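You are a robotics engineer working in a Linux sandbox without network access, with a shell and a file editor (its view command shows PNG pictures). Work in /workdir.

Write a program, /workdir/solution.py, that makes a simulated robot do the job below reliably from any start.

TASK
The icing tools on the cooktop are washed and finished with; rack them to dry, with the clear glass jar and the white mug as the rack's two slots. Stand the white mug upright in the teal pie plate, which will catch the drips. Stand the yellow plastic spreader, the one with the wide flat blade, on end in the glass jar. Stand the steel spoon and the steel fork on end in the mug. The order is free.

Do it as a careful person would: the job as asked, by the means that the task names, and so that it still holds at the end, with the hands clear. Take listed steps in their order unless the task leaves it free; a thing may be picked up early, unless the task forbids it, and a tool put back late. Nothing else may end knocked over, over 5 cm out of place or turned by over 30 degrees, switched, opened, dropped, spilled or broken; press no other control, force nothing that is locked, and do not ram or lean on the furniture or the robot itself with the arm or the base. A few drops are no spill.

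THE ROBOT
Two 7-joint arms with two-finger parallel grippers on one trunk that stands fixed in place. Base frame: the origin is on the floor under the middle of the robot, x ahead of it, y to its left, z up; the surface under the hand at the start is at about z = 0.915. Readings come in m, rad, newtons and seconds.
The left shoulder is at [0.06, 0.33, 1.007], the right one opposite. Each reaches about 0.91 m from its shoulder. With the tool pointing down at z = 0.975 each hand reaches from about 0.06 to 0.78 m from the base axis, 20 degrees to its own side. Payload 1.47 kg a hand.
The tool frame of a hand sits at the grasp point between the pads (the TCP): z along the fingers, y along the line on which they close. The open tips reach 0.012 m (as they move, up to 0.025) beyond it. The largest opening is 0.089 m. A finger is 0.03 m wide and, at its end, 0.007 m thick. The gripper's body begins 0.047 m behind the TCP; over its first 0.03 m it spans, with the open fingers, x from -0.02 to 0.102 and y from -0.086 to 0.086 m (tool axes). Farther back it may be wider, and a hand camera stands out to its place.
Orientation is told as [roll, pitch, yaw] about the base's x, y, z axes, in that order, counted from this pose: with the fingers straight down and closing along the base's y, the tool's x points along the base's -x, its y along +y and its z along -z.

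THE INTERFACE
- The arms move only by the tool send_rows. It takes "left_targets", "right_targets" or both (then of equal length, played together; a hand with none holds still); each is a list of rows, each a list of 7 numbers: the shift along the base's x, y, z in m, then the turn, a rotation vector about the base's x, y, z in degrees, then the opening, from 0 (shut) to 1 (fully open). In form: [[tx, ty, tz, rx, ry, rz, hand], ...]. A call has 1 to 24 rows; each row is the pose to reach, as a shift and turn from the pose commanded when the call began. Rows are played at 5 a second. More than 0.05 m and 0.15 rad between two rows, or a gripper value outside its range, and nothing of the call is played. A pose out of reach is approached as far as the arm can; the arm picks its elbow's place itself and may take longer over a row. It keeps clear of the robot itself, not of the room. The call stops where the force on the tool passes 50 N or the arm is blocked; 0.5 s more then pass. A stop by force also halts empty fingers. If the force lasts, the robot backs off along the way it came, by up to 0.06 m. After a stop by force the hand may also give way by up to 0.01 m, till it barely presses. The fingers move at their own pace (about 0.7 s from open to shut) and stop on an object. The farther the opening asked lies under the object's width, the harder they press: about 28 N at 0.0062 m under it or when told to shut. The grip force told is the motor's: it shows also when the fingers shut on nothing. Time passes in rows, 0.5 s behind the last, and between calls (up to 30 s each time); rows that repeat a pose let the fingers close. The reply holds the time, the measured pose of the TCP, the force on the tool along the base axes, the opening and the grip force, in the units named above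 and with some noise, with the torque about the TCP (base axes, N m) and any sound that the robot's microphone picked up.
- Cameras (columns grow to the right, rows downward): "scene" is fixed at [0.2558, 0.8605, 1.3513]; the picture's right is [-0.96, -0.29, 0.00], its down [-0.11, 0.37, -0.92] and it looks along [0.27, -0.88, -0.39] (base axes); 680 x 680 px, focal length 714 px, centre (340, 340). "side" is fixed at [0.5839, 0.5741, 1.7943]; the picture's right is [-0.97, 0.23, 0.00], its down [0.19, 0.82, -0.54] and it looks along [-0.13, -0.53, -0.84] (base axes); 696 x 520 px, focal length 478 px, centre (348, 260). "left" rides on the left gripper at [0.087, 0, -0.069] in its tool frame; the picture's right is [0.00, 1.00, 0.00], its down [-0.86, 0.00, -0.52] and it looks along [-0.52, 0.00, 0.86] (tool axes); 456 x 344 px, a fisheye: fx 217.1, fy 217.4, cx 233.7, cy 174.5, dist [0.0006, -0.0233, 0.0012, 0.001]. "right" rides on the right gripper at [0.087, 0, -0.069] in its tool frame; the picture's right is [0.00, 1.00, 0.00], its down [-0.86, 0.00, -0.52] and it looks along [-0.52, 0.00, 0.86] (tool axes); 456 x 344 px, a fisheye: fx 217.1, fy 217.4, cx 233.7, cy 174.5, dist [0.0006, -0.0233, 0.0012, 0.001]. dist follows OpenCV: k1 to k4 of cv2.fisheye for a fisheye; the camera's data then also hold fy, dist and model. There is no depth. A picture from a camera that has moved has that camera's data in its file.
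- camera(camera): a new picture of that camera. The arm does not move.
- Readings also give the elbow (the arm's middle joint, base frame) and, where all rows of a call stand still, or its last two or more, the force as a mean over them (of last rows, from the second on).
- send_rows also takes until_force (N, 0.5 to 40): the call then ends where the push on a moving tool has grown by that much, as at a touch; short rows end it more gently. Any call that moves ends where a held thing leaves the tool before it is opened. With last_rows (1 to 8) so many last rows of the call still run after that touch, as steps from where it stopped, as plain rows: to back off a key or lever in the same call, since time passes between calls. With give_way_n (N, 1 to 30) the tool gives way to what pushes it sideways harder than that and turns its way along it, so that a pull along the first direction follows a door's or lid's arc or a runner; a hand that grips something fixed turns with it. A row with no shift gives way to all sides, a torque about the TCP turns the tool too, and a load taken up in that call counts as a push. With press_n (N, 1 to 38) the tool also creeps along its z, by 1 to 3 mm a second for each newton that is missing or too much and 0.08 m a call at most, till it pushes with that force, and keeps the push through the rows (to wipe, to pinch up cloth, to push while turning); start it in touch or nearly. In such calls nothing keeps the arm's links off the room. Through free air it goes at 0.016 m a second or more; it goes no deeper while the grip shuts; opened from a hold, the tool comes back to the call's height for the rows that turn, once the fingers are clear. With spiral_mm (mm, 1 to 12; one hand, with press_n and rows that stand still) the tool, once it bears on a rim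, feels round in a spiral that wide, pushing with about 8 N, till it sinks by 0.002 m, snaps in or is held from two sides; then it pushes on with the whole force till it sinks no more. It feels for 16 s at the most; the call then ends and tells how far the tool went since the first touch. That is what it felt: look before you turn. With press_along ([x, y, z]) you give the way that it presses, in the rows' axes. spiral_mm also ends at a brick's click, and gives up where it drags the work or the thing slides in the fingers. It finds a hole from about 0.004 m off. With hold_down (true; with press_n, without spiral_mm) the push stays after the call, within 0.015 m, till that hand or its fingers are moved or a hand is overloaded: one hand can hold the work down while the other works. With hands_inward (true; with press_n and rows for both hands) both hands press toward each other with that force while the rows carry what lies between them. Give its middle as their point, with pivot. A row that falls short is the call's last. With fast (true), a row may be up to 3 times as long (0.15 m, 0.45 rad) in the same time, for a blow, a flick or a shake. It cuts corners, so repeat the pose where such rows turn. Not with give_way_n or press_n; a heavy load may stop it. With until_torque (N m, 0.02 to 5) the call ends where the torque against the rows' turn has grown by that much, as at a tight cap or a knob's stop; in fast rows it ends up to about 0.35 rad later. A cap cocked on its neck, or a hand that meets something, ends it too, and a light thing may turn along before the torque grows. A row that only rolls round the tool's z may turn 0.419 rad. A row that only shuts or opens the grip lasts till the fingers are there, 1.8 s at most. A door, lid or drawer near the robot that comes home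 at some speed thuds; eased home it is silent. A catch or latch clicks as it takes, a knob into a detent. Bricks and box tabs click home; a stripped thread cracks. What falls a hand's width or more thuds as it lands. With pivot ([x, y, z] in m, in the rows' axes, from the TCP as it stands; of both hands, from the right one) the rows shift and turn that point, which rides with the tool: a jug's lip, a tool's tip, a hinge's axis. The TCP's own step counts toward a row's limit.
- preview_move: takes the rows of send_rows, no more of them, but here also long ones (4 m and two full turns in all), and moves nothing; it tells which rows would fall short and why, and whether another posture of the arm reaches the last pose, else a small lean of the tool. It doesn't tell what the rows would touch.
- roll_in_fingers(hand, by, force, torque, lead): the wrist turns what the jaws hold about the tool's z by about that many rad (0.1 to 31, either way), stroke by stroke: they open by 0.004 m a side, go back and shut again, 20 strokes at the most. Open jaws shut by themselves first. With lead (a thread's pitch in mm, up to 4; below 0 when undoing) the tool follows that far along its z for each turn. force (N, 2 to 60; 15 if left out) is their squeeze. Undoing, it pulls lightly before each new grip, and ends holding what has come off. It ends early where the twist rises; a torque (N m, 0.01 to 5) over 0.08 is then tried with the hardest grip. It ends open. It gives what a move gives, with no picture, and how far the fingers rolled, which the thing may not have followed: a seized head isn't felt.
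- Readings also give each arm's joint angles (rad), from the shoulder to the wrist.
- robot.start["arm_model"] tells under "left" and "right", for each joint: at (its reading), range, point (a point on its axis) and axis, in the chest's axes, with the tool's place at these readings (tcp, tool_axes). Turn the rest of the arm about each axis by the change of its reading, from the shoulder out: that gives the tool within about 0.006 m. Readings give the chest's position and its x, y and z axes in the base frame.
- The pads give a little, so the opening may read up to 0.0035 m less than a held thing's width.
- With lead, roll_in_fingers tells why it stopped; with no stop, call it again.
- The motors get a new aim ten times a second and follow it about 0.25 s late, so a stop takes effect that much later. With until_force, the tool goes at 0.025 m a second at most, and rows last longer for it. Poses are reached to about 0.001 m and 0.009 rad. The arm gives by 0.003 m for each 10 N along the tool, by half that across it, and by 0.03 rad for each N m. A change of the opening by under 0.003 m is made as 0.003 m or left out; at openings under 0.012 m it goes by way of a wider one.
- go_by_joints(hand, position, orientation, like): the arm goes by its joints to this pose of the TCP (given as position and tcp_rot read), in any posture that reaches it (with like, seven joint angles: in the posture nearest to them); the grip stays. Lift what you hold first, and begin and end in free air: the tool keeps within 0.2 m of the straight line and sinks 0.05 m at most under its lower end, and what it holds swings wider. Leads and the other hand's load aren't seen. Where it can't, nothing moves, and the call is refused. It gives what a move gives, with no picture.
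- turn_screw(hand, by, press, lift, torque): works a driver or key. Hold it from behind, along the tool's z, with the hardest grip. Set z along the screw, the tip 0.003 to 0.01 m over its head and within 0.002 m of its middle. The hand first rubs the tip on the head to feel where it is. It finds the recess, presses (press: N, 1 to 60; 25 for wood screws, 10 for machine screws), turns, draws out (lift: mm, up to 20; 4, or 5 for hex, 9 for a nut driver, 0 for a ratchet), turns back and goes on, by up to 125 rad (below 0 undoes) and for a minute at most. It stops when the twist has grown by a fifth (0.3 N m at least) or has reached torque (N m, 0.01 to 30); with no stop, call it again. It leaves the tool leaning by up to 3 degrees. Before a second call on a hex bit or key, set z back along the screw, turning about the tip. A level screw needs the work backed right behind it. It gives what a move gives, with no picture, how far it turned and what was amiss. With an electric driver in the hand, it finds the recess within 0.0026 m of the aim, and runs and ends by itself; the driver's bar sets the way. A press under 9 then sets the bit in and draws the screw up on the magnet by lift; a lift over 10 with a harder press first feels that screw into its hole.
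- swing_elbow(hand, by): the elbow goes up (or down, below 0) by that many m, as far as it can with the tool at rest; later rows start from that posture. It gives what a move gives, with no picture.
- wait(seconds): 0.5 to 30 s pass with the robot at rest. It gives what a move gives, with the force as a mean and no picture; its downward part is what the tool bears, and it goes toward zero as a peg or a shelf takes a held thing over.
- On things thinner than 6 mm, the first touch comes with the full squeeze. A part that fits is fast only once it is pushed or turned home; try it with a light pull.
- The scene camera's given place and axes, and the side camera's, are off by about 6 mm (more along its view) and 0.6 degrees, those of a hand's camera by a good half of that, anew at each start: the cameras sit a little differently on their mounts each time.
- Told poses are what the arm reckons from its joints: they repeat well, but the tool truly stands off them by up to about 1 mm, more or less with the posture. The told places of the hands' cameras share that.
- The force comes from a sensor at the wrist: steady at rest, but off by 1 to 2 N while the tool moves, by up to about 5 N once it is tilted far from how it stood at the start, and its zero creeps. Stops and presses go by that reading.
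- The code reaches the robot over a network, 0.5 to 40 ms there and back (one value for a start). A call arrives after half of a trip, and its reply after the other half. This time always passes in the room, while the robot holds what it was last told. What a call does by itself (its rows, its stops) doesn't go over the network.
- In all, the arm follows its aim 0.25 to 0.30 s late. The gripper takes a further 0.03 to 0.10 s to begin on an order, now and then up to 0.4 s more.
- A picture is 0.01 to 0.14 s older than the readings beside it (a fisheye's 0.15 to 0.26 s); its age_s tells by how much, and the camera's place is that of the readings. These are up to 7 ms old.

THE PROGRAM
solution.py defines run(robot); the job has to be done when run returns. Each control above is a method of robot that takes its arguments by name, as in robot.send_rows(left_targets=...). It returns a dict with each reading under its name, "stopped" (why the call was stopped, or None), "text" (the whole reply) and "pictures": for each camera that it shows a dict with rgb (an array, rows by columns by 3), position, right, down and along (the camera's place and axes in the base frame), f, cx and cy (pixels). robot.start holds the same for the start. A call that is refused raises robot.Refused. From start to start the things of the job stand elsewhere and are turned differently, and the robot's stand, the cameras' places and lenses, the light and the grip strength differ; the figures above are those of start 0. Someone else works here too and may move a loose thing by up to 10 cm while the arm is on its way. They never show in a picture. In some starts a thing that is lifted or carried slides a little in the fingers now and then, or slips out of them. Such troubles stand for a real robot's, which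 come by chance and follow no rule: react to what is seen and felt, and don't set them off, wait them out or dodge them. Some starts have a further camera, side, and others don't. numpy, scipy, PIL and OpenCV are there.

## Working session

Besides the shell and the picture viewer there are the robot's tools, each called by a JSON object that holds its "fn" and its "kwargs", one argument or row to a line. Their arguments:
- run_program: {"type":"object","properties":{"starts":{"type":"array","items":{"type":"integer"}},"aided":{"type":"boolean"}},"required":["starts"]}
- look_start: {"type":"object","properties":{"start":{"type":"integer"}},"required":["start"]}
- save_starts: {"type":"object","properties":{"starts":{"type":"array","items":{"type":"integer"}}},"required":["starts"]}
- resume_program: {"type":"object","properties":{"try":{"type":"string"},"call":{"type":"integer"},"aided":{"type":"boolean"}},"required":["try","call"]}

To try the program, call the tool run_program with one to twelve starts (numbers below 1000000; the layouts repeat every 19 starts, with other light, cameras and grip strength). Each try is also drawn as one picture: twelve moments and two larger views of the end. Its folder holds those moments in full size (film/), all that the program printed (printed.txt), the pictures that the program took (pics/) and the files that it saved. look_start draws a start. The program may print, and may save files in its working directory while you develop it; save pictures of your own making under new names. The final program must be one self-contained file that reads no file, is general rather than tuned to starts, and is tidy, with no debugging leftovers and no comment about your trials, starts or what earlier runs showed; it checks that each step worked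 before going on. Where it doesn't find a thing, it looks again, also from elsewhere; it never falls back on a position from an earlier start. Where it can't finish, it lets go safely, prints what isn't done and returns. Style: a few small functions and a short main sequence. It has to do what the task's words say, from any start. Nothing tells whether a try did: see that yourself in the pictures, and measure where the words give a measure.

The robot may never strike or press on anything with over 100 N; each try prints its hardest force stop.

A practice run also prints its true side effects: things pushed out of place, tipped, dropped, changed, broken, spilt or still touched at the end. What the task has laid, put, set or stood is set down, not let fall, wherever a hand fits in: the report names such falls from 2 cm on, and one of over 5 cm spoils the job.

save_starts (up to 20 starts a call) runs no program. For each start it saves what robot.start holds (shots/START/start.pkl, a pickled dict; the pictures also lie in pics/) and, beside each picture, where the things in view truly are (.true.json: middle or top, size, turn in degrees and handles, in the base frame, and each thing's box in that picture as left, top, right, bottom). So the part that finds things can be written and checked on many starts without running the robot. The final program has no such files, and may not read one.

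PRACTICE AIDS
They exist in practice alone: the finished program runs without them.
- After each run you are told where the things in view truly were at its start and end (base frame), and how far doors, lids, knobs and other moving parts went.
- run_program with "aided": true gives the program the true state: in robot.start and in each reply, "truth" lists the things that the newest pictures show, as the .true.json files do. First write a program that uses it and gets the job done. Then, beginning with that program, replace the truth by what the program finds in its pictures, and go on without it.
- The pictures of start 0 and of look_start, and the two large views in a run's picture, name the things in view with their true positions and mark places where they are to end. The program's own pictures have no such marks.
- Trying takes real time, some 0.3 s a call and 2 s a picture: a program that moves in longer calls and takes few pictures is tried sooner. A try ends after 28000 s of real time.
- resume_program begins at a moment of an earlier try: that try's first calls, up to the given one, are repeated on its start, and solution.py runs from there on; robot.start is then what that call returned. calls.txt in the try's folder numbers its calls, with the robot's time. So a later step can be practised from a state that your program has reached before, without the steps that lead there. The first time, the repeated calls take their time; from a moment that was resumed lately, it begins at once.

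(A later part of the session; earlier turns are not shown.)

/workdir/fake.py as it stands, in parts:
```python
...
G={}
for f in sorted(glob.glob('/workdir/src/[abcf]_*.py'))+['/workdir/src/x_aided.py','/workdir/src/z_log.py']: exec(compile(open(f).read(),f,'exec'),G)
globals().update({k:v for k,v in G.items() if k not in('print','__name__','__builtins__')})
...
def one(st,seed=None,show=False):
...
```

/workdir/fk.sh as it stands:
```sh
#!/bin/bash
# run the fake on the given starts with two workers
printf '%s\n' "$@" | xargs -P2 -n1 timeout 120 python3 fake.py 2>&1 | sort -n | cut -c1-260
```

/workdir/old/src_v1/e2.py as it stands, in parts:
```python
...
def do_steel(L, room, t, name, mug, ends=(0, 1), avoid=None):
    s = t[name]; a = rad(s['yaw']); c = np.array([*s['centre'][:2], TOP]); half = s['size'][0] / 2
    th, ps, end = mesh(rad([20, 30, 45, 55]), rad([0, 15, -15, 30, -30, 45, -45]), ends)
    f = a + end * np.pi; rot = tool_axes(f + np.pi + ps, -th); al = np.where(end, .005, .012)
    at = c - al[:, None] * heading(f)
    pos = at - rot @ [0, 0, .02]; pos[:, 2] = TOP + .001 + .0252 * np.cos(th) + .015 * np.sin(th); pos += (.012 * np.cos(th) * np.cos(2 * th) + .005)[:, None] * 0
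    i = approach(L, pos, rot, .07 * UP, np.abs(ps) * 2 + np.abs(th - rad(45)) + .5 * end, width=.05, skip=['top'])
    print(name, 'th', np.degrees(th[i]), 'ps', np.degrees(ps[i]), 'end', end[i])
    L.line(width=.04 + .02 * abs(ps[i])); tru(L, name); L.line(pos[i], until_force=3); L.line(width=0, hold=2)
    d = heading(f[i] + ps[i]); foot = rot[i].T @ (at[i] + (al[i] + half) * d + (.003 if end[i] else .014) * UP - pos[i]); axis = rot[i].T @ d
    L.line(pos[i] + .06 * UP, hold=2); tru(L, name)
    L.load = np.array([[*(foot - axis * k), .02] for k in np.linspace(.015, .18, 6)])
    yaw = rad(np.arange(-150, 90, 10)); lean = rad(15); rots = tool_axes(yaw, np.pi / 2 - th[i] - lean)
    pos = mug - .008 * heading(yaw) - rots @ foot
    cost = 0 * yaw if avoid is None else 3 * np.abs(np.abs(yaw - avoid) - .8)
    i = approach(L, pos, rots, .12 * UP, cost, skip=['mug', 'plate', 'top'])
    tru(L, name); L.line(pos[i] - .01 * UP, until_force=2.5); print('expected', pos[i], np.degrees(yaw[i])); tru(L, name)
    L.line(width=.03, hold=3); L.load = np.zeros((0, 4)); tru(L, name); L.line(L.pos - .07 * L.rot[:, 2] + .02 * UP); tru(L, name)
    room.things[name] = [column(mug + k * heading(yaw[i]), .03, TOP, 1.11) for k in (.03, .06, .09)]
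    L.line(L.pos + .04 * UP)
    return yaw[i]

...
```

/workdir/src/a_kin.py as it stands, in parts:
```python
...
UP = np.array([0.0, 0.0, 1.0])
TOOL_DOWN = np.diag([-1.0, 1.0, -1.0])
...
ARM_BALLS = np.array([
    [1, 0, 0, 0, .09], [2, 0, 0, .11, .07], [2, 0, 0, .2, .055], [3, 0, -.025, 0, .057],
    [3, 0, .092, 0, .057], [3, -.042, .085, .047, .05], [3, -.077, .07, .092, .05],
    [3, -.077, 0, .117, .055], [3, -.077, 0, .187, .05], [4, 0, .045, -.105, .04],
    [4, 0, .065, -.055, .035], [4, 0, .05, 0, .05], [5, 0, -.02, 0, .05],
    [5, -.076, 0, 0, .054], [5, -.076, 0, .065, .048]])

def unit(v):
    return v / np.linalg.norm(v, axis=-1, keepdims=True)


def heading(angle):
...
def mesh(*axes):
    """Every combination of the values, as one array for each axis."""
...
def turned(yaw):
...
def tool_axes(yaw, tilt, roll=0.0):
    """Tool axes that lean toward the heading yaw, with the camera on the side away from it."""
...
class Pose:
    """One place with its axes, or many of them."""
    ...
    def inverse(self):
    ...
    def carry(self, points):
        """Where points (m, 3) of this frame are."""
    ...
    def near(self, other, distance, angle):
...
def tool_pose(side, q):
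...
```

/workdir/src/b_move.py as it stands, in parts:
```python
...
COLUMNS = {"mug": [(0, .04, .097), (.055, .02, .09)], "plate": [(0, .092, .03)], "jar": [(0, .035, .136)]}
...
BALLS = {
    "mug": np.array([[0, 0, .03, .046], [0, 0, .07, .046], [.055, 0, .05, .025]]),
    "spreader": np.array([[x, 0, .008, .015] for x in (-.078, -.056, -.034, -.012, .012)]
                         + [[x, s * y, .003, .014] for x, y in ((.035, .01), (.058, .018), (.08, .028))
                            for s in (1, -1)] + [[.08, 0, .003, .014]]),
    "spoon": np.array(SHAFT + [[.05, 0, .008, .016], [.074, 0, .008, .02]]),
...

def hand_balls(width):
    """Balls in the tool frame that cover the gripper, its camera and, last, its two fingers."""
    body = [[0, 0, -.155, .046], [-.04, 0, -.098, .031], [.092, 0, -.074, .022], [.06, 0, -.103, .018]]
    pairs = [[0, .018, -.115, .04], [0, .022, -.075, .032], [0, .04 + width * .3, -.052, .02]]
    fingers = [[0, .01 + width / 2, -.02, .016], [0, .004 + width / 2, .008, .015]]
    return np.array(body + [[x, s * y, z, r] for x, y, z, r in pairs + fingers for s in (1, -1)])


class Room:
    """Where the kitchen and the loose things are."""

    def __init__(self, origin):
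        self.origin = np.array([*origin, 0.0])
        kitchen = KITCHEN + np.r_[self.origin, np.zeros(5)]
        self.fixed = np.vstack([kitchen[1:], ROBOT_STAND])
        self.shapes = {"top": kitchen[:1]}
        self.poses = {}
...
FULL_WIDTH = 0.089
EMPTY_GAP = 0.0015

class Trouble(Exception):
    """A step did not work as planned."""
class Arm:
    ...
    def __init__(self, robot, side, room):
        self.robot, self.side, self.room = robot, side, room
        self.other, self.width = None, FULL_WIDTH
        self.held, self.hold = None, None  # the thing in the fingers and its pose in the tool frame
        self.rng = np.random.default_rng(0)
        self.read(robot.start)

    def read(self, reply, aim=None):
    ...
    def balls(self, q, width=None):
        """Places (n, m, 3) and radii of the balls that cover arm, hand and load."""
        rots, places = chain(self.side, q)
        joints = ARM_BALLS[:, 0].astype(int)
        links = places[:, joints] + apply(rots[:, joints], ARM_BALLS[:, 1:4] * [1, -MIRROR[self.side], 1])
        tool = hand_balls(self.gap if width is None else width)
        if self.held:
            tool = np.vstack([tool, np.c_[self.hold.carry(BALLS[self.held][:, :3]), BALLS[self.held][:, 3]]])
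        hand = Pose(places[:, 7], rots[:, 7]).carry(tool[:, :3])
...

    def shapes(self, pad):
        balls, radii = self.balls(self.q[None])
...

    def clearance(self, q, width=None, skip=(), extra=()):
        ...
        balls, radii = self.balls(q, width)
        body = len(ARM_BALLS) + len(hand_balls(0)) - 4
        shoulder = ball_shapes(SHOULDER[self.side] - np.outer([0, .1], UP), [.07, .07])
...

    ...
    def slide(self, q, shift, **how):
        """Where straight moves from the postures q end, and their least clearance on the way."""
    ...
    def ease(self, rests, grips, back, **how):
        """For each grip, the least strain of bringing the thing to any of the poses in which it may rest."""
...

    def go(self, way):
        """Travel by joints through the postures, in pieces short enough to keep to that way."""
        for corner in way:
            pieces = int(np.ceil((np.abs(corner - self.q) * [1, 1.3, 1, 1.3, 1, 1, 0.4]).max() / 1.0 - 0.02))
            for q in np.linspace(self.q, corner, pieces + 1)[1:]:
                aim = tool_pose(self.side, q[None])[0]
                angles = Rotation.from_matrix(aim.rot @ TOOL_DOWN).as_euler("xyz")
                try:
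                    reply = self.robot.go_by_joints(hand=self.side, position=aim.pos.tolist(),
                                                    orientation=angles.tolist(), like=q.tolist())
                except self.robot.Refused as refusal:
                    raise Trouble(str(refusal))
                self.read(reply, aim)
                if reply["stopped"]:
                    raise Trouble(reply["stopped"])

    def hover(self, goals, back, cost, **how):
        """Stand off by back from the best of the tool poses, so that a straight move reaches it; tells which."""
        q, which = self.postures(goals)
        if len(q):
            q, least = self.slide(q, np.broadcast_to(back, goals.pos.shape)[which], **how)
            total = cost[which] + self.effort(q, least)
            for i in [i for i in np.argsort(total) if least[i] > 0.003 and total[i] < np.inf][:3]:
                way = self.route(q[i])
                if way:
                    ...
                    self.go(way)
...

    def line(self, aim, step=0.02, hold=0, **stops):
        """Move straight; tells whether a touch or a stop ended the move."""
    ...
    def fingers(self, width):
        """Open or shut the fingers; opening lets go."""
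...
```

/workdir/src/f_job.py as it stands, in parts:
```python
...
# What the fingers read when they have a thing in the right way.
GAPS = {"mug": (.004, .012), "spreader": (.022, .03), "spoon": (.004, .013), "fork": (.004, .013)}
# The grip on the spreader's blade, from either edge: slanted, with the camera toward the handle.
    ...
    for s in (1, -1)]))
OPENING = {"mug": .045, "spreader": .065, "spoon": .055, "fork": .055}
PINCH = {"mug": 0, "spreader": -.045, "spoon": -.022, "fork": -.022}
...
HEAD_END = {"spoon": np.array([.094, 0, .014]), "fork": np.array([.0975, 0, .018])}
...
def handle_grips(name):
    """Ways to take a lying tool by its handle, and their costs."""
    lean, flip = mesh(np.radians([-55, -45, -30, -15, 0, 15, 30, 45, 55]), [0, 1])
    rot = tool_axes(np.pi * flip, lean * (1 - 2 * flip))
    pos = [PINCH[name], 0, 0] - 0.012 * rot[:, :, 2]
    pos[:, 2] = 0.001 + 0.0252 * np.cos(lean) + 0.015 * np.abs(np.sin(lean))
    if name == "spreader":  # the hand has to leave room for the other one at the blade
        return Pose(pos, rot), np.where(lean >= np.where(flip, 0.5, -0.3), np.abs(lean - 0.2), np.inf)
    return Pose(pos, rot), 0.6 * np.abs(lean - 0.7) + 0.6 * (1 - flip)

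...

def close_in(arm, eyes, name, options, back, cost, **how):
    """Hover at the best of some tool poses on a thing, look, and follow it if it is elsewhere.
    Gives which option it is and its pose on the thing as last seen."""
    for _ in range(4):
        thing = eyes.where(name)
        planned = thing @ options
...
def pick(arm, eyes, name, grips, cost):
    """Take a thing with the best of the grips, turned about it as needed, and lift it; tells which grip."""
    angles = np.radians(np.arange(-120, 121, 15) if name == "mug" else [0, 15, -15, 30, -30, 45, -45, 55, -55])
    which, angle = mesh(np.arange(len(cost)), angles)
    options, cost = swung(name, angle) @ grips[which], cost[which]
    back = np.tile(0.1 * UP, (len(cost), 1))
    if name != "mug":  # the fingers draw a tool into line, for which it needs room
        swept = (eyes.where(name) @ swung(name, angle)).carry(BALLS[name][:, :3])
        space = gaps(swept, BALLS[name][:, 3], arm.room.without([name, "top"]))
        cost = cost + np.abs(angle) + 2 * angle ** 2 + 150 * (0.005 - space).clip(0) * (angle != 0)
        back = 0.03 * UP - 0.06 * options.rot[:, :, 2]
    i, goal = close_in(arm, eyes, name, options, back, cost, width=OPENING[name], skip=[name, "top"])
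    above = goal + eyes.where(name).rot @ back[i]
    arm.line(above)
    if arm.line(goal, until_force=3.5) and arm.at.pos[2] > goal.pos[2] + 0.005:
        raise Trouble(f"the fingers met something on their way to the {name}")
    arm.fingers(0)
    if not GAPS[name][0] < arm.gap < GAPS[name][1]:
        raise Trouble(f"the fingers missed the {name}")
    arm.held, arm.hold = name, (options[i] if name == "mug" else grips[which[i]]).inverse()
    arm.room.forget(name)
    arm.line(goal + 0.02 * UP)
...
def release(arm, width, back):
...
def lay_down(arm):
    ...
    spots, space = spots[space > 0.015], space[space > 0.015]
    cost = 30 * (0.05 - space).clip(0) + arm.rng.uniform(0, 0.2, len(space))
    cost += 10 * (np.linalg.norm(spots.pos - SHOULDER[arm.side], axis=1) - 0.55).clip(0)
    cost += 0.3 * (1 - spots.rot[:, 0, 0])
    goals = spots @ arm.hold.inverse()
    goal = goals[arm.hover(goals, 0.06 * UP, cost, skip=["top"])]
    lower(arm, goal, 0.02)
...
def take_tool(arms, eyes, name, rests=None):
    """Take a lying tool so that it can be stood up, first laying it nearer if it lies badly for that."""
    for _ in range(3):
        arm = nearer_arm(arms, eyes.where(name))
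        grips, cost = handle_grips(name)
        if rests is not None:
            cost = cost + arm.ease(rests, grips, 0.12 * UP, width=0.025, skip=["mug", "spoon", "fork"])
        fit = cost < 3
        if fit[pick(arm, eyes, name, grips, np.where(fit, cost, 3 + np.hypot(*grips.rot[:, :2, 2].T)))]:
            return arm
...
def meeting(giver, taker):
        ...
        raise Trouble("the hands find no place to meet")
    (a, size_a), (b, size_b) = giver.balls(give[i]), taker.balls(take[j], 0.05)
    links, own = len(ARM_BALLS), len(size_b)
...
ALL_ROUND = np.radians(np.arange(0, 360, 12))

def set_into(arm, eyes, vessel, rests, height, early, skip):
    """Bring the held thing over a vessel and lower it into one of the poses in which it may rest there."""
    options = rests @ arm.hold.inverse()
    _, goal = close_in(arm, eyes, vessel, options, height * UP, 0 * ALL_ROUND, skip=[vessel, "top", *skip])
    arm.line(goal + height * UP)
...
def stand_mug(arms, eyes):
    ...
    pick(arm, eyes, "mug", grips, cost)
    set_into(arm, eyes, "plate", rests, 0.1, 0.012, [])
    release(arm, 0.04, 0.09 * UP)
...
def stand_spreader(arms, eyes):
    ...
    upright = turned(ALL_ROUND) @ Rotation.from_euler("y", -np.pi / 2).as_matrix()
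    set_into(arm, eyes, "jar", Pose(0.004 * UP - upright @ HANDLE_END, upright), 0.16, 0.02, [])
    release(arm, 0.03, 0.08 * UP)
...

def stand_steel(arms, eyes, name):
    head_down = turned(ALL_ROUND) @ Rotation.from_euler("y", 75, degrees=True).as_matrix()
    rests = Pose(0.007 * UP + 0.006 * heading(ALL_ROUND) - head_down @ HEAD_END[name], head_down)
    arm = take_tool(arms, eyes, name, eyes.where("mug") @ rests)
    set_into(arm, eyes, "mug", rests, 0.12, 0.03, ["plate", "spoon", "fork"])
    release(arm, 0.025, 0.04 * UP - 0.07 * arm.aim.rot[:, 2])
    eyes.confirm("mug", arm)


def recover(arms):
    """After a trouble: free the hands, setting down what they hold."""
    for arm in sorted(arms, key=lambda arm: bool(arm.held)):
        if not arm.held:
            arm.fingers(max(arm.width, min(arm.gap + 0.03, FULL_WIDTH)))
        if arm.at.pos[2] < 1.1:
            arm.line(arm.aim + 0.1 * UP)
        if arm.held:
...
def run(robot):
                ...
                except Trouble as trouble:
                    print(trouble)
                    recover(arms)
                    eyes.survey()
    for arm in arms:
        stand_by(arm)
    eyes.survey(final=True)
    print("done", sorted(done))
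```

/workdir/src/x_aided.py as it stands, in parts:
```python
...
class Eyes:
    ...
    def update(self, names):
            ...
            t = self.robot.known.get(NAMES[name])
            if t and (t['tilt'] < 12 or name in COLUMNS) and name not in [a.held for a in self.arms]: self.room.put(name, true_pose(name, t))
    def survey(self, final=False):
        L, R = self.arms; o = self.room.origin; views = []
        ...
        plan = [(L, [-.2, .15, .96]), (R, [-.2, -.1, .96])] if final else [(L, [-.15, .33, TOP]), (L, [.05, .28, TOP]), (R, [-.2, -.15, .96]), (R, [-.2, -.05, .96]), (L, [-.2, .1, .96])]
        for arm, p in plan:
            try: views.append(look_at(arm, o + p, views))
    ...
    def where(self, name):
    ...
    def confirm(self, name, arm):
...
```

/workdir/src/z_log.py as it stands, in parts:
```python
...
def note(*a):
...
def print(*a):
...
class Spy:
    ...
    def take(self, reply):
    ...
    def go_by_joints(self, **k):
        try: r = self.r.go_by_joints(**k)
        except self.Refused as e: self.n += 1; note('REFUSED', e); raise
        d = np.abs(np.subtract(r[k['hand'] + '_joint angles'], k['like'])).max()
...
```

```bash
cd /workdir && python3 - <<'EOF'
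s=open('src/b_move.py').read()
i=s.index("def hand_balls("); j=s.index("class Room:")
s=s[:i]+s[j:]
a=open('src/a_kin.py').read()
a=a.replace('''

def unit(v):''','''# Balls that cover the gripper, its camera and, last, the fingers: place in the tool frame, radius, and
# how far each moves along y with the opening.
HAND_BALLS = np.array(
    [[0, 0, -.155, .046, 0], [-.04, 0, -.098, .031, 0], [.092, 0, -.074, .022, 0], [.06, 0, -.103, .018, 0]]
    + [[0, s * y, z, radius, s * spread] for y, z, radius, spread in
       ((.018, -.115, .04, 0), (.022, -.075, .032, 0), (.04, -.052, .02, .3), (.01, -.02, .016, .5), (.004, .008, .015, .5))
       for s in (1, -1)])


def unit(v):''',1)
open('src/a_kin.py','w').write(a)
i=s.index("        tool = hand_balls("); j=s.index("    def shapes(self, pad):")
s=s[:i]+'''        width = np.reshape(self.gap if width is None else width, (-1, 1, 1))
        tool, load = Pose(places[:, 7], rots[:, 7]), BALLS.get(self.held, np.zeros((0, 4)))
        hand = tool.carry(HAND_BALLS[:, :3] + width * HAND_BALLS[:, 4:] * [0, 1, 0])
        balls = np.concatenate([links, hand, (tool @ self.hold).carry(load[:, :3])], 1)
        return balls, np.concatenate([ARM_BALLS[:, 4], HAND_BALLS[:, 3], load[:, 3]])

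'''+s[j:]
s=s.replace("len(hand_balls(0))","len(HAND_BALLS)").replace("self.held, self.hold = None, None","self.held, self.hold = None, Pose([0, 0, 0])")
s=s.replace("def hover(self, goals, back, cost, **how):","def hover(self, goals, back, cost, width=None, skip=()):")
s=s.replace("            q, least = self.slide(q, np.broadcast_to(back, goals.pos.shape)[which], **how)\n","""            width = np.broadcast_to(self.gap if width is None else width, cost.shape)[which]
            q, least = self.slide(q, np.broadcast_to(back, goals.pos.shape)[which], width=width, skip=skip)
""")
i=s.index("    def go(self, way):"); j=s.index("    def hover(")
s=s[:i]+'''    def go(self, way):
        """Travel by joints through the postures, in pieces short enough to keep to that way."""
        for corner in way:
            pieces = int(np.ceil((np.abs(corner - self.q) * [1, 1.3, 1, 1.3, 1, 1, 0.4]).max() - 0.02))
            for q in np.linspace(self.q, corner, pieces + 1)[1:]:
                self.step(q)

    def step(self, q, halvings=2):
        aim = tool_pose(self.side, q[None])[0]
        angles = Rotation.from_matrix(aim.rot @ TOOL_DOWN).as_euler("xyz")
        try:
            reply = self.robot.go_by_joints(hand=self.side, position=aim.pos.tolist(),
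                                            orientation=angles.tolist(), like=q.tolist())
        except self.robot.Refused as refusal:
            if not halvings:
                raise Trouble(f"the {self.side} arm refuses a move: {refusal}")
            for part in ((self.q + q) / 2, q):
                self.step(part, halvings - 1)
            return
        self.read(reply, aim)
        if reply["stopped"]:
            raise Trouble(reply["stopped"])

'''+s[j:]
s=s.replace("EMPTY_GAP = 0.0015","EMPTY_GAP = 0.0012")
open('src/b_move.py','w').write(s)

s=open('src/f_job.py').read()
s=s.replace('"spoon": (.004, .013), "fork": (.004, .013)}','"spoon": (EMPTY_GAP, .013), "fork": (EMPTY_GAP, .013)}')
s=s.replace('OPENING = {"mug": .045, "spreader": .065, "spoon": .055, "fork": .055}','OPENING = {"mug": .045, "spreader": .056, "spoon": .04, "fork": .04}')
s=s.replace("def close_in(arm, eyes, name, options, back, cost, **how):","def close_in(arm, eyes, name, options, back, cost, width=None, skip=()):")
s=s.replace("cost, **how)\n        if not arm.held:\n            arm.fingers(how[\"width\"])","cost, width, [name, \"top\", *skip])\n        if width is not None:\n            arm.fingers(width[i])")
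s=s.replace("    back = np.tile(0.1 * UP, (len(cost), 1))\n","    back, width = np.tile(0.1 * UP, (len(cost), 1)), np.full(len(cost), OPENING[name])\n")
s=s.replace("        cost = cost + np.abs(angle) + 2 * angle ** 2 + 150 * (0.005 - space).clip(0) * (angle != 0)\n        back = 0.03 * UP - 0.06 * options.rot[:, :, 2]\n",
"""        lean = np.arccos(-options.rot[:, 2, 2].clip(-1))
        cost = cost + np.abs(angle) * (1 + 2 * lean) + 2 * angle ** 2 + 150 * (0.005 - space).clip(0) * (angle != 0)
        back = 0.03 * UP - 0.06 * options.rot[:, :, 2]
        width = np.minimum(width / np.cos(angle) + 0.015 * np.abs(np.tan(angle)), FULL_WIDTH)
""")
s=s.replace('cost, width=OPENING[name], skip=[name, "top"])','cost, width)')
s=s.replace("[0, 15, -15, 30, -30, 45, -45, 55, -55]","[0, 15, -15, 30, -30, 45, -45]")
s=s.replace('''    arm.line(above)
    if arm.line(goal, until_force=3.5) and arm.at.pos[2] > goal.pos[2] + 0.005:
        raise Trouble(f"the fingers met something on their way to the {name}")
''','''    arm.line(above)
    if arm.line(goal, until_force=3.5) and arm.at.pos[2] > goal.pos[2] + 0.005:
        raise Trouble(f"the fingers met something on their way to the {name}")
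    if not eyes.confirm(name, arm) or not (eyes.where(name) @ options[i]).near(goal, 0.012, 0.25):
        raise Trouble(f"the {name} is not between the fingers")
''')
s=s.replace('''    arm.held, arm.hold = name, (options[i] if name == "mug" else grips[which[i]]).inverse()
''','''    arm.held, arm.hold = name, arm.at.inverse() @ goal @ (options[i] if name == "mug" else grips[which[i]]).inverse()
''')
s=s.replace('''    lean, flip = mesh(np.radians([-55, -45, -30, -15, 0, 15, 30, 45, 55]), [0, 1])
    rot = tool_axes(np.pi * flip, lean * (1 - 2 * flip))
    pos = [PINCH[name], 0, 0] - 0.012 * rot[:, :, 2]
''','''    lean, flip, aside = mesh(np.radians([-55, -45, -30, -15, 0, 15, 30, 45, 55]), [0, 1], [0, 0.03])
    rot = tool_axes(np.pi * flip, lean * (1 - 2 * flip))
    pos = np.outer(PINCH[name] + aside, [1, 0, 0]) - 0.012 * rot[:, :, 2]
''')
s=s.replace('''        return Pose(pos, rot), np.where(lean >= np.where(flip, 0.5, -0.3), np.abs(lean - 0.2), np.inf)
    return Pose(pos, rot), 0.6 * np.abs(lean - 0.7) + 0.6 * (1 - flip)''','''        cost = np.where(lean >= np.where(flip, 0.5, -0.3), np.abs(lean - 0.2), np.inf)
    else:
        cost = 0.6 * np.abs(lean - 0.6) + 0.6 * (1 - flip)
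    return Pose(pos, rot), np.where(aside, np.inf, cost)''')
s=s.replace('''"""Ways to take a lying tool by its handle, and their costs."""''','''"""Ways to take a lying tool by its handle, and their costs: endless for those that only serve to shift it."""''')
s=s.replace('''            cost = cost + arm.ease(rests, grips, 0.12 * UP, width=0.025, skip=["mug", "spoon", "fork"])''','''            cost[cost < 3] += arm.ease(rests, grips[cost < 3], 0.12 * UP, width=0.025, skip=["mug", "spoon", "fork"])''')
s=s.replace("3 + np.hypot(*grips.rot[:, :2, 2].T)","3 + np.hypot(*grips.rot[:, :2, 2].T) + 5 * grips.pos[:, 0]")
s=s.replace("axis=1) - 0.55).clip(0)","axis=1) - 0.62).clip(0)").replace("cost = 30 * (0.05 - space).clip(0)","cost = 60 * (0.05 - space).clip(0)")
s=s.replace('goals[arm.hover(goals, 0.06 * UP, cost, skip=["top"])]','goals[arm.hover(goals, 0.06 * UP, cost, OPENING[name], ["top"])]')
s=s.replace("def set_into(arm, eyes, vessel, rests, height, early, skip):","def set_into(arm, eyes, vessel, rests, height, early, skip=(), cost=0 * ALL_ROUND):")
s=s.replace('0 * ALL_ROUND, skip=[vessel, "top", *skip])','cost, skip=skip)')
s=s.replace(", 0.012, [])",", 0.012)").replace(", 0.16, 0.02, [])",", 0.16, 0.02)")
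i=s.index("def stand_steel("); j=s.index("def recover(")
s=s[:i]+'''def stand_steel(arms, eyes, name):
    """Stand a spoon or fork on its head in the mug, leaning away from the hand, and nested with any other one."""
    mug, first = eyes.where("mug"), eyes.room.poses.get("fork" if name == "spoon" else "spoon")
    foot, cost = 0.006 * heading(ALL_ROUND), 0 * ALL_ROUND
    if first and first.rot[2, 0] < -0.5:
        side = unit(mug.rot.T @ first.rot[:, 0] * [1, 1, 0])
        foot, cost = 0.016 * side, 1.5 * (1 - heading(ALL_ROUND) @ side)
    head_down = turned(ALL_ROUND) @ Rotation.from_euler("y", 75, degrees=True).as_matrix()
    rests = Pose(0.007 * UP + foot - head_down @ HEAD_END[name], head_down)
    arm = take_tool(arms, eyes, name, mug @ rests)
    set_into(arm, eyes, "mug", rests, 0.12, 0.03, ["plate", "spoon", "fork"], cost)
    release(arm, 0.025, 0.04 * UP - 0.07 * arm.aim.rot[:, 2])
    eyes.confirm("mug", arm)


'''+s[j:]
s=s.replace('''                    print(trouble)
                    recover(arms)
                    eyes.survey()
''','''                    print(trouble)
                    try:
                        recover(arms)
                    except Trouble as trouble:
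                        print("recover:", trouble)
                    eyes.survey(short=True)
''').replace("for _ in range(3):\n        for name, step","for _ in range(4):\n        for name, step")
s=s.replace("(a, size_a), (b, size_b) = giver.balls(give[i]), taker.balls(take[j], 0.05)","(a, size_a), (b, size_b) = giver.balls(give[i]), taker.balls(take[j], 0.05)")
open('src/f_job.py','w').write(s)
s=open('src/x_aided.py').read()
s=s.replace("def survey(self, final=False):","def survey(self, final=False, short=False):").replace("        for arm, p in plan:","        for arm, p in plan[::2 if short else 1]:")
s=s.replace("(t['tilt'] < 12 or name in COLUMNS)","(t['tilt'] < 20 or t['tilt'] > 160 or name in COLUMNS)")
open('src/x_aided.py','w').write(s)
s=open('src/z_log.py').read()
s=s.replace("note('REFUSED', e)","note('REFUSED', e, k, [a.q.tolist() for a in self.arms])")
open('src/z_log.py','w').write(s)
EOF
cat > mk.sh <<'EOF'
#!/bin/bash
cd /workdir; cat src/a_kin.py src/b_move.py src/c_see.py src/f_job.py src/x_aided.py src/z_log.py > solution.py
EOF
chmod +x mk.sh; ./mk.sh; ./fk.sh $(seq 0 18) | awk '{ if ($NF!="[]" || $8>5 || $10<0.01) print }'
```

```text
0 None  sim 190 cpu 6 lifts 5 minclear 0.003 high 1.17 1.17 1.13 1.14 []
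2 None  sim 234 cpu 6 lifts 7 minclear 0.010 high 1.16 1.17 1.13 1.14 []
3 None  sim 217 cpu 7 lifts 6 minclear 0.014 high 1.11 1.17 1.17 1.14 []
6 None  sim 208 cpu 6 lifts 6 minclear 0.015 high 1.12 1.23 1.13 1.14 []
11 None  sim 229 cpu 6 lifts 6 minclear 0.013 high 1.15 1.17 1.16 1.14 []
12 None  sim 212 cpu 6 lifts 6 minclear 0.015 high 1.10 1.23 1.13 1.14 []
16 None  sim 216 cpu 6 lifts 6 minclear 0.015 high 1.16 1.17 1.13 1.25 []
17 None  sim 194 cpu 5 lifts 5 minclear 0.007 high 1.13 1.25 1.14 1.14 []
18 None  sim 216 cpu 5 lifts 6 minclear 0.015 high 1.13 1.18 1.13 1.14 []
```

{"fn": "run_program", "kwargs": {
  "starts": [38,40,41,42,43,44,47,49],
  "aided": true
}}

```text
start 38: the program ran to its end; ended at 300 s after 228 calls; force stops 0; side effects: none; picture: runs/006_start38/film.png
truly, at the start (base frame, m): mug middle [0.451, -0.273, 0.962], turned -153.0 degrees; pie plate middle [0.46, 0.055, 0.93], turned -90.0 degrees; plastic spreader middle [0.663, 0.081, 0.923], turned 177.0 degrees; cream jar top [0.445, -0.109, 0.919], turned -170.0 degrees; spoon middle [0.699, 0.312, 0.924], turned -99.0 degrees; mug range top [0.467, -0.265, 0.922], turned -153.0 degrees; fork middle [0.556, 0.33, 0.926], turned 41.0 degrees; glass jar middle [0.445, -0.109, 0.982], turned -170.0 degrees; silver mixer whisk middle [0.665, -0.1, 1.076], turned to -0.0 degrees (shut 0.0, open 360.0); silver mixer head middle [0.73, -0.1, 1.258], turned to -0.0 degrees (shut 0.0, open 50.0); mixing bowl middle [0.665, -0.1, 1.026], turned -90.0 degrees; silver mixer speed dial middle [0.77, -0.025, 1.26], turned to 0.0 degrees (shut 0.0, open 120.0)
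truly, at the end (base frame, m): mug middle [0.446, 0.044, 0.966], turned -144.0 degrees; pie plate middle [0.46, 0.055, 0.93], turned -90.0 degrees; plastic spreader middle [0.445, -0.11, 1.009], turned 143.0 degrees; cream jar top [0.445, -0.111, 0.919], turned -168.0 degrees; spoon middle [0.44, 0.037, 1.002], turned 47.0 degrees; mug range top [0.461, 0.054, 0.926], turned -144.0 degrees; fork middle [0.672, 0.289, 0.926], turned 40.0 degrees; glass jar middle [0.445, -0.111, 0.982], turned -168.0 degrees; silver mixer whisk middle [0.665, -0.1, 1.076], turned to -0.0 degrees (shut 0.0, open 360.0); mixing bowl middle [0.665, -0.1, 1.026], turned -90.0 degrees
truly, parts that move: silver mixer whisk turns from 0 (shut) to 360 (open) degrees: -0 at the start, -0 to -0 on the way, -0 at the end; silver mixer head turns from 0 (shut) to 50 (open) degrees: -0 at the start, -0 to -0 on the way, -0 at the end; silver mixer speed dial turns from 0 (shut) to 120 (open) degrees: 0 at the start, 0 to 0 on the way, 0 at the end; front left burner knob turns from 0 (shut) to 270 (open) degrees: 0 at the start, 0 to 0 on the way, 0 at the end; oven dial turns from 0 (shut) to 280 (open) degrees: 0 at the start, 0 to 0 on the way, 0 at the end; front right burner knob turns from 0 (shut) to 270 (open) degrees: 0 at the start, 0 to 0 on the way, 0 at the end; back right burner knob turns from 0 (shut) to 270 (open) degrees: 0 at the start, 0 to 0 on the way, 0 at the end; oven door turns from 0 (shut) to 88 (open) degrees: -0 at the start, -0 to -0 on the way, -0 at the end
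the fingers met something on their way to the mug
the fork met something on its way down
the fork met something on its way down
the fork met something on its way down
done ['mug', 'spoon', 'spreader']

start 40: the program ran to its end; ended at 232 s after 172 calls; force stops 0; side effects: none; picture: runs/006_start40/film.png
truly, at the start (base frame, m): mug middle [0.578, -0.247, 0.962], turned 135.0 degrees; pie plate middle [0.56, 0.105, 0.93], turned -90.0 degrees; plastic spreader middle [0.84, 0.33, 0.923], turned -138.0 degrees; cream jar top [0.553, -0.058, 0.919], turned 146.0 degrees; spoon middle [0.766, 0.096, 0.924], turned 180.0 degrees; mug range top [0.591, -0.26, 0.922], turned 135.0 degrees; fork middle [0.628, 0.35, 0.926], turned 33.0 degrees; glass jar middle [0.553, -0.058, 0.982], turned 146.0 degrees; silver mixer whisk middle [0.765, -0.05, 1.076], turned to -0.0 degrees (shut 0.0, open 360.0); mixing bowl middle [0.765, -0.05, 1.026], turned -90.0 degrees
truly, at the end (base frame, m): mug middle [0.554, 0.091, 0.966], turned -117.0 degrees; pie plate middle [0.56, 0.105, 0.93], turned -90.0 degrees; plastic spreader middle [0.554, -0.059, 1.009], turned 158.0 degrees; cream jar top [0.553, -0.059, 0.919], turned 148.0 degrees; spoon middle [0.584, 0.089, 1.004], turned 137.0 degrees; mug range top [0.562, 0.107, 0.926], turned -117.0 degrees; fork middle [0.576, 0.084, 1.007], turned 124.0 degrees; glass jar middle [0.553, -0.059, 0.982], turned 148.0 degrees; silver mixer whisk middle [0.765, -0.05, 1.076], turned to -0.0 degrees (shut 0.0, open 360.0); mixing bowl middle [0.765, -0.05, 1.026], turned -90.0 degrees; silver mixer head middle [0.83, -0.05, 1.258], turned to -0.0 degrees (shut 0.0, open 50.0)
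truly, parts that move: silver mixer whisk turns from 0 (shut) to 360 (open) degrees: -0 at the start, -0 to -0 on the way, -0 at the end; silver mixer speed dial turns from 0 (shut) to 120 (open) degrees: 0 at the start, 0 to 0 on the way, 0 at the end; silver mixer head turns from 0 (shut) to 50 (open) degrees: -0 at the start, -0 to -0 on the way, -0 at the end; front left burner knob turns from 0 (shut) to 270 (open) degrees: 0 at the start, 0 to 0 on the way, 0 at the end; back left burner knob turns from 0 (shut) to 270 (open) degrees: 0 at the start, 0 to 0 on the way, 0 at the end; oven dial turns from 0 (shut) to 280 (open) degrees: 0 at the start, 0 to 0 on the way, 0 at the end; oven door turns from 0 (shut) to 88 (open) degrees: -0 at the start, -0 to -0 on the way, -0 at the end; front right burner knob turns from 0 (shut) to 270 (open) degrees: 0 at the start, 0 to 0 on the way, 0 at the end
the fingers met something on their way to the spoon
done ['fork', 'mug', 'spoon', 'spreader']

start 41: the program ran to its end; ended at 217 s after 166 calls; force stops 0; side effects: none; picture: runs/006_start41/film.png
truly, at the start (base frame, m): mug middle [0.46, -0.358, 0.962], turned -179.0 degrees; pie plate middle [0.36, 0.005, 0.93], turned -90.0 degrees; plastic spreader middle [0.6, 0.2, 0.923], turned 71.0 degrees; cream jar top [0.386, -0.182, 0.919], turned 152.0 degrees; spoon middle [0.752, 0.111, 0.924], turned 94.0 degrees; mug range top [0.478, -0.358, 0.922], turned -179.0 degrees; fork middle [0.426, 0.239, 0.926], turned 25.0 degrees; glass jar middle [0.386, -0.182, 0.982], turned 152.0 degrees; silver mixer whisk middle [0.565, -0.15, 1.076], turned to -0.0 degrees (shut 0.0, open 360.0); silver mixer head middle [0.63, -0.15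, 1.258], turned to -0.0 degrees (shut 0.0, open 50.0); mixing bowl middle [0.565, -0.15, 1.026], turned -90.0 degrees; silver mixer speed dial middle [0.67, -0.075, 1.26], turned to 0.0 degrees (shut 0.0, open 120.0); stand mixer middle [0.62, -0.15, 1.052], turned -90.0 degrees
truly, at the end (base frame, m): mug middle [0.347, -0.004, 0.966], turned -145.0 degrees; pie plate middle [0.36, 0.005, 0.93], turned -90.0 degrees; plastic spreader middle [0.388, -0.182, 1.009], turned 157.0 degrees; cream jar top [0.388, -0.184, 0.919], turned 153.0 degrees; spoon middle [0.354, -0.023, 1.005], turned 69.0 degrees; mug range top [0.361, 0.006, 0.926], turned -145.0 degrees; fork middle [0.368, -0.004, 1.018], turned 96.0 degrees; glass jar middle [0.388, -0.184, 0.982], turned 153.0 degrees; silver mixer whisk middle [0.565, -0.15, 1.076], turned to -0.0 degrees (shut 0.0, open 360.0); mixing bowl middle [0.565, -0.15, 1.026], turned -90.0 degrees; silver mixer head middle [0.63, -0.15, 1.258], turned to -0.0 degrees (shut 0.0, open 50.0)
truly, parts that move: silver mixer whisk turns from 0 (shut) to 360 (open) degrees: -0 at the start, -0 to -0 on the way, -0 at the end; silver mixer head turns from 0 (shut) to 50 (open) degrees: -0 at the start, -0 to -0 on the way, -0 at the end; silver mixer speed dial turns from 0 (shut) to 120 (open) degrees: 0 at the start, 0 to 0 on the way, 0 at the end; front left burner knob turns from 0 (shut) to 270 (open) degrees: 0 at the start, 0 to 0 on the way, 0 at the end; back left burner knob turns from 0 (shut) to 270 (open) degrees: 0 at the start, 0 to 0 on the way, 0 at the end; oven dial turns from 0 (shut) to 280 (open) degrees: 0 at the start, 0 to 0 on the way, 0 at the end; back right burner knob turns from 0 (shut) to 270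 (open) degrees: 0 at the start, 0 to 0 on the way, 0 at the end; front right burner knob turns from 0 (shut) to 270 (open) degrees: 0 at the start, 0 to 0 on the way, 0 at the end
the spreader is not between the fingers
done ['fork', 'mug', 'spoon', 'spreader']

start 42: the program ran to its end; ended at 234 s after 180 calls; force stops 0; side effects: none; picture: runs/006_start42/film.png
truly, at the start (base frame, m): mug middle [0.551, -0.305, 0.962], turned -178.0 degrees; pie plate middle [0.56, 0.005, 0.93], turned -90.0 degrees; plastic spreader middle [0.608, 0.227, 0.923], turned 173.0 degrees; cream jar top [0.581, -0.151, 0.919], turned 169.0 degrees; spoon middle [0.836, 0.139, 0.924], turned 52.0 degrees; mug range top [0.569, -0.304, 0.922], turned -178.0 degrees; fork middle [0.558, 0.314, 0.926], turned -178.0 degrees; glass jar middle [0.581, -0.151, 0.982], turned 169.0 degrees; silver mixer whisk middle [0.765, -0.15, 1.076], turned to -0.0 degrees (shut 0.0, open 360.0)
truly, at the end (base frame, m): mug middle [0.552, -0.012, 0.966], turned -122.0 degrees; pie plate middle [0.56, 0.005, 0.93], turned -90.0 degrees; plastic spreader middle [0.58, -0.152, 1.009], turned 82.0 degrees; cream jar top [0.58, -0.153, 0.919], turned 167.0 degrees; spoon middle [0.553, -0.026, 1.006], turned 98.0 degrees; mug range top [0.562, 0.003, 0.926], turned -122.0 degrees; fork middle [0.557, -0.012, 1.013], turned 72.0 degrees; glass jar middle [0.58, -0.153, 0.982], turned 167.0 degrees; silver mixer whisk middle [0.765, -0.15, 1.076], turned to -0.0 degrees (shut 0.0, open 360.0); mixing bowl middle [0.765, -0.15, 1.026], turned -90.0 degrees; silver mixer head middle [0.83, -0.15, 1.258], turned to -0.0 degrees (shut 0.0, open 50.0)
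truly, parts that move: silver mixer whisk turns from 0 (shut) to 360 (open) degrees: -0 at the start, -0 to -0 on the way, -0 at the end; silver mixer speed dial turns from 0 (shut) to 120 (open) degrees: 0 at the start, 0 to 0 on the way, 0 at the end; front left burner knob turns from 0 (shut) to 270 (open) degrees: 0 at the start, 0 to 0 on the way, 0 at the end; silver mixer head turns from 0 (shut) to 50 (open) degrees: -0 at the start, -0 to -0 on the way, -0 at the end; back left burner knob turns from 0 (shut) to 270 (open) degrees: 0 at the start, 0 to 0 on the way, 0 at the end; oven dial turns from 0 (shut) to 280 (open) degrees: 0 at the start, 0 to 0 on the way, 0 at the end; back right burner knob turns from 0 (shut) to 270 (open) degrees: 0 at the start, 0 to 0 on the way, 0 at the end; oven door turns from 0 (shut) to 88 (open) degrees: -0 at the start, -0 to -0 on the way, -0 at the end
the fingers met something on their way to the mug
the spreader slipped out
the spreader slipped out
done ['fork', 'mug', 'spoon', 'spreader']

start 43: the program ran to its end; ended at 197 s after 145 calls; force stops 0; side effects: none; picture: runs/006_start43/film.png
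truly, at the start (base frame, m): mug middle [0.422, -0.337, 0.962], turned 112.0 degrees; pie plate middle [0.45, -0.024, 0.93], turned 92.0 degrees; plastic spreader middle [0.5, 0.17, 0.923], turned 0.0 degrees; cream jar top [0.494, -0.169, 0.919], turned 83.0 degrees; spoon middle [0.811, 0.115, 0.924], turned -4.0 degrees; mug range top [0.429, -0.354, 0.922], turned 112.0 degrees; fork middle [0.546, 0.326, 0.926], turned -23.0 degrees; glass jar middle [0.494, -0.169, 0.982], turned 83.0 degrees; silver mixer whisk middle [0.665, -0.15, 1.076], turned to -0.0 degrees (shut 0.0, open 360.0); mixing bowl middle [0.665, -0.15, 1.026], turned -90.0 degrees; silver mixer head middle [0.73, -0.15, 1.258], turned to -0.0 degrees (shut 0.0, open 50.0); silver mixer speed dial middle [0.77, -0.075, 1.26], turned to 0.0 degrees (shut 0.0, open 120.0); stand mixer middle [0.72, -0.15, 1.052], turned -90.0 degrees
truly, at the end (base frame, m): mug middle [0.432, -0.026, 0.966], turned -169.0 degrees; pie plate middle [0.45, -0.024, 0.93], turned 92.0 degrees; plastic spreader middle [0.492, -0.17, 1.009], turned 35.0 degrees; cream jar top [0.493, -0.171, 0.919], turned 84.0 degrees; spoon middle [0.47, -0.028, 1.008], turned 166.0 degrees; mug range top [0.449, -0.022, 0.926], turned -169.0 degrees; fork middle [0.475, -0.029, 1.006], turned 163.0 degrees; glass jar middle [0.493, -0.171, 0.982], turned 84.0 degrees; silver mixer whisk middle [0.665, -0.15, 1.076], turned to -0.0 degrees (shut 0.0, open 360.0)
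truly, parts that move: silver mixer whisk turns from 0 (shut) to 360 (open) degrees: -0 at the start, -0 to -0 on the way, -0 at the end; silver mixer head turns from 0 (shut) to 50 (open) degrees: -0 at the start, -0 to -0 on the way, -0 at the end; silver mixer speed dial turns from 0 (shut) to 120 (open) degrees: 0 at the start, 0 to 0 on the way, 0 at the end; front left burner knob turns from 0 (shut) to 270 (open) degrees: 0 at the start, 0 to 0 on the way, 0 at the end; back left burner knob turns from 0 (shut) to 270 (open) degrees: 0 at the start, 0 to 0 on the way, 0 at the end; oven dial turns from 0 (shut) to 280 (open) degrees: 0 at the start, 0 to 0 on the way, 0 at the end; oven door turns from 0 (shut) to 88 (open) degrees: -0 at the start, -0 to -0 on the way, -0 at the end
the spoon slipped out
done ['fork', 'mug', 'spoon', 'spreader']

start 44: the program ran to its end; ended at 182 s after 141 calls; force stops 0; side effects: none; picture: runs/006_start44/film.png
truly, at the start (base frame, m): mug middle [0.65, -0.302, 0.962], turned 13.0 degrees; pie plate middle [0.51, 0.055, 0.93], turned -90.0 degrees; plastic spreader middle [0.63, 0.241, 0.923], turned 179.0 degrees; cream jar top [0.551, -0.142, 0.919], turned 79.0 degrees; spoon middle [0.82, 0.143, 0.924], turned 139.0 degrees; mug range top [0.633, -0.306, 0.922], turned 13.0 degrees; fork middle [0.48, 0.328, 0.926], turned 168.0 degrees; glass jar middle [0.551, -0.142, 0.982], turned 79.0 degrees; silver mixer whisk middle [0.715, -0.1, 1.076], turned to -0.0 degrees (shut 0.0, open 360.0); silver mixer head middle [0.78, -0.1, 1.258], turned to -0.0 degrees (shut 0.0, open 50.0); mixing bowl middle [0.715, -0.1, 1.026], turned -90.0 degrees
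truly, at the end (base frame, m): mug middle [0.519, 0.068, 0.966], turned 60.0 degrees; pie plate middle [0.51, 0.055, 0.93], turned -90.0 degrees; plastic spreader middle [0.551, -0.143, 1.009], turned 162.0 degrees; cream jar top [0.551, -0.143, 0.919], turned 78.0 degrees; spoon middle [0.517, 0.025, 1.003], turned 113.0 degrees; mug range top [0.51, 0.053, 0.926], turned 60.0 degrees; fork middle [0.502, 0.046, 1.022], turned 84.0 degrees; glass jar middle [0.551, -0.143, 0.982], turned 78.0 degrees; silver mixer whisk middle [0.715, -0.1, 1.076], turned to -0.0 degrees (shut 0.0, open 360.0); mixing bowl middle [0.715, -0.1, 1.026], turned -90.0 degrees; silver mixer head middle [0.78, -0.1, 1.258], turned to -0.0 degrees (shut 0.0, open 50.0); silver mixer speed dial middle [0.82, -0.025, 1.26], turned to 0.0 degrees (shut 0.0, open 120.0)
truly, parts that move: silver mixer whisk turns from 0 (shut) to 360 (open) degrees: -0 at the start, -0 to -0 on the way, -0 at the end; silver mixer head turns from 0 (shut) to 50 (open) degrees: -0 at the start, -0 to -0 on the way, -0 at the end; silver mixer speed dial turns from 0 (shut) to 120 (open) degrees: 0 at the start, 0 to 0 on the way, 0 at the end; oven dial turns from 0 (shut) to 280 (open) degrees: 0 at the start, 0 to 0 on the way, 0 at the end; front left burner knob turns from 0 (shut) to 270 (open) degrees: 0 at the start, 0 to 0 on the way, 0 at the end; back left burner knob turns from 0 (shut) to 270 (open) degrees: 0 at the start, 0 to 0 on the way, 0 at the end; front right burner knob turns from 0 (shut) to 270 (open) degrees: 0 at the start, 0 to 0 on the way, 0 at the end; oven door turns from 0 (shut) to 88 (open) degrees: -0 at the start, -0 to -0 on the way, -0 at the end
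done ['fork', 'mug', 'spoon', 'spreader']

start 47: the program ran to its end; ended at 165 s after 126 calls; force stops 0; side effects: none; picture: runs/006_start47/film.png
truly, at the start (base frame, m): mug middle [0.432, -0.356, 0.962], turned -171.0 degrees; pie plate middle [0.441, -0.039, 0.93], turned -176.0 degrees; plastic spreader middle [0.669, 0.227, 0.923], turned 85.0 degrees; cream jar top [0.492, -0.211, 0.919], turned -90.0 degrees; spoon middle [0.848, 0.156, 0.924], turned 80.0 degrees; mug range top [0.45, -0.353, 0.922], turned -171.0 degrees; fork middle [0.486, 0.229, 0.926], turned 160.0 degrees; glass jar middle [0.492, -0.211, 0.982], turned -90.0 degrees; silver mixer whisk middle [0.665, -0.15, 1.076], turned to -0.0 degrees (shut 0.0, open 360.0); mixing bowl middle [0.665, -0.15, 1.026], turned -90.0 degrees; silver mixer head middle [0.73, -0.15, 1.258], turned to -0.0 degrees (shut 0.0, open 50.0)
truly, at the end (base frame, m): mug middle [0.425, -0.044, 0.966], turned -167.0 degrees; pie plate middle [0.441, -0.039, 0.93], turned -176.0 degrees; plastic spreader middle [0.492, -0.212, 1.009], turned 83.0 degrees; cream jar top [0.492, -0.212, 0.919], turned -90.0 degrees; spoon middle [0.425, -0.064, 1.005], turned 75.0 degrees; mug range top [0.442, -0.04, 0.926], turned -167.0 degrees; fork middle [0.431, -0.047, 1.015], turned 43.0 degrees; glass jar middle [0.492, -0.212, 0.982], turned -90.0 degrees; silver mixer whisk middle [0.665, -0.15, 1.076], turned to -0.0 degrees (shut 0.0, open 360.0); mixing bowl middle [0.665, -0.15, 1.026], turned -90.0 degrees
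truly, parts that move: silver mixer whisk turns from 0 (shut) to 360 (open) degrees: -0 at the start, -0 to -0 on the way, -0 at the end; silver mixer head turns from 0 (shut) to 50 (open) degrees: -0 at the start, -0 to -0 on the way, -0 at the end; silver mixer speed dial turns from 0 (shut) to 120 (open) degrees: 0 at the start, 0 to 0 on the way, 0 at the end; front left burner knob turns from 0 (shut) to 270 (open) degrees: 0 at the start, 0 to 0 on the way, 0 at the end; oven dial turns from 0 (shut) to 280 (open) degrees: 0 at the start, 0 to 0 on the way, 0 at the end; oven door turns from 0 (shut) to 88 (open) degrees: -0 at the start, -0 to -0 on the way, -0 at the end; back left burner knob turns from 0 (shut) to 270 (open) degrees: 0 at the start, 0 to 0 on the way, 0 at the end; front right burner knob turns from 0 (shut) to 270 (open) degrees: 0 at the start, 0 to 0 on the way, 0 at the end
done ['fork', 'mug', 'spoon', 'spreader']

start 49: the program ran to its end; ended at 311 s after 237 calls; force stops 0; side effects: none; picture: runs/006_start49/film.png
truly, at the start (base frame, m): mug middle [0.625, -0.242, 0.962], turned 119.0 degrees; pie plate middle [0.61, 0.055, 0.93], turned -90.0 degrees; plastic spreader middle [0.65, 0.22, 0.923], turned 0.0 degrees; cream jar top [0.643, -0.098, 0.919], turned -16.0 degrees; spoon middle [0.851, 0.162, 0.924], turned 174.0 degrees; mug range top [0.634, -0.258, 0.922], turned 119.0 degrees; fork middle [0.885, 0.323, 0.926], turned 34.0 degrees; glass jar middle [0.643, -0.098, 0.982], turned -16.0 degrees
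truly, at the end (base frame, m): mug middle [0.6, 0.07, 0.966], turned 136.0 degrees; pie plate middle [0.61, 0.055, 0.93], turned -90.0 degrees; plastic spreader middle [0.642, -0.098, 1.009], turned 50.0 degrees; cream jar top [0.643, -0.098, 0.919], turned -16.0 degrees; spoon middle [0.624, 0.033, 1.001], turned 115.0 degrees; mug range top [0.613, 0.057, 0.926], turned 136.0 degrees; fork middle [0.656, 0.204, 0.926], turned 0.0 degrees; glass jar middle [0.643, -0.098, 0.982], turned -16.0 degrees; silver mixer whisk middle [0.815, -0.1, 1.076], turned to -0.0 degrees (shut 0.0, open 360.0); mixing bowl middle [0.815, -0.1, 1.026], turned -90.0 degrees
truly, parts that move: silver mixer whisk turns from 0 (shut) to 360 (open) degrees: -0 at the start, -0 to -0 on the way, -0 at the end; silver mixer speed dial turns from 0 (shut) to 120 (open) degrees: 0 at the start, 0 to 0 on the way, 0 at the end; silver mixer head turns from 0 (shut) to 50 (open) degrees: -0 at the start, -0 to -0 on the way, -0 at the end; front left burner knob turns from 0 (shut) to 270 (open) degrees: 0 at the start, 0 to 0 on the way, 0 at the end; back left burner knob turns from 0 (shut) to 270 (open) degrees: 0 at the start, 0 to 0 on the way, 0 at the end; oven dial turns from 0 (shut) to 280 (open) degrees: 0 at the start, 0 to 0 on the way, 0 at the end; oven door turns from 0 (shut) to 88 (open) degrees: -0 at the start, -0 to -0 on the way, -0 at the end
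the mug is not between the fingers
the fork met something on its way down
the fork met something on its way down
the fork met something on its way down
done ['mug', 'spoon', 'spreader']
```

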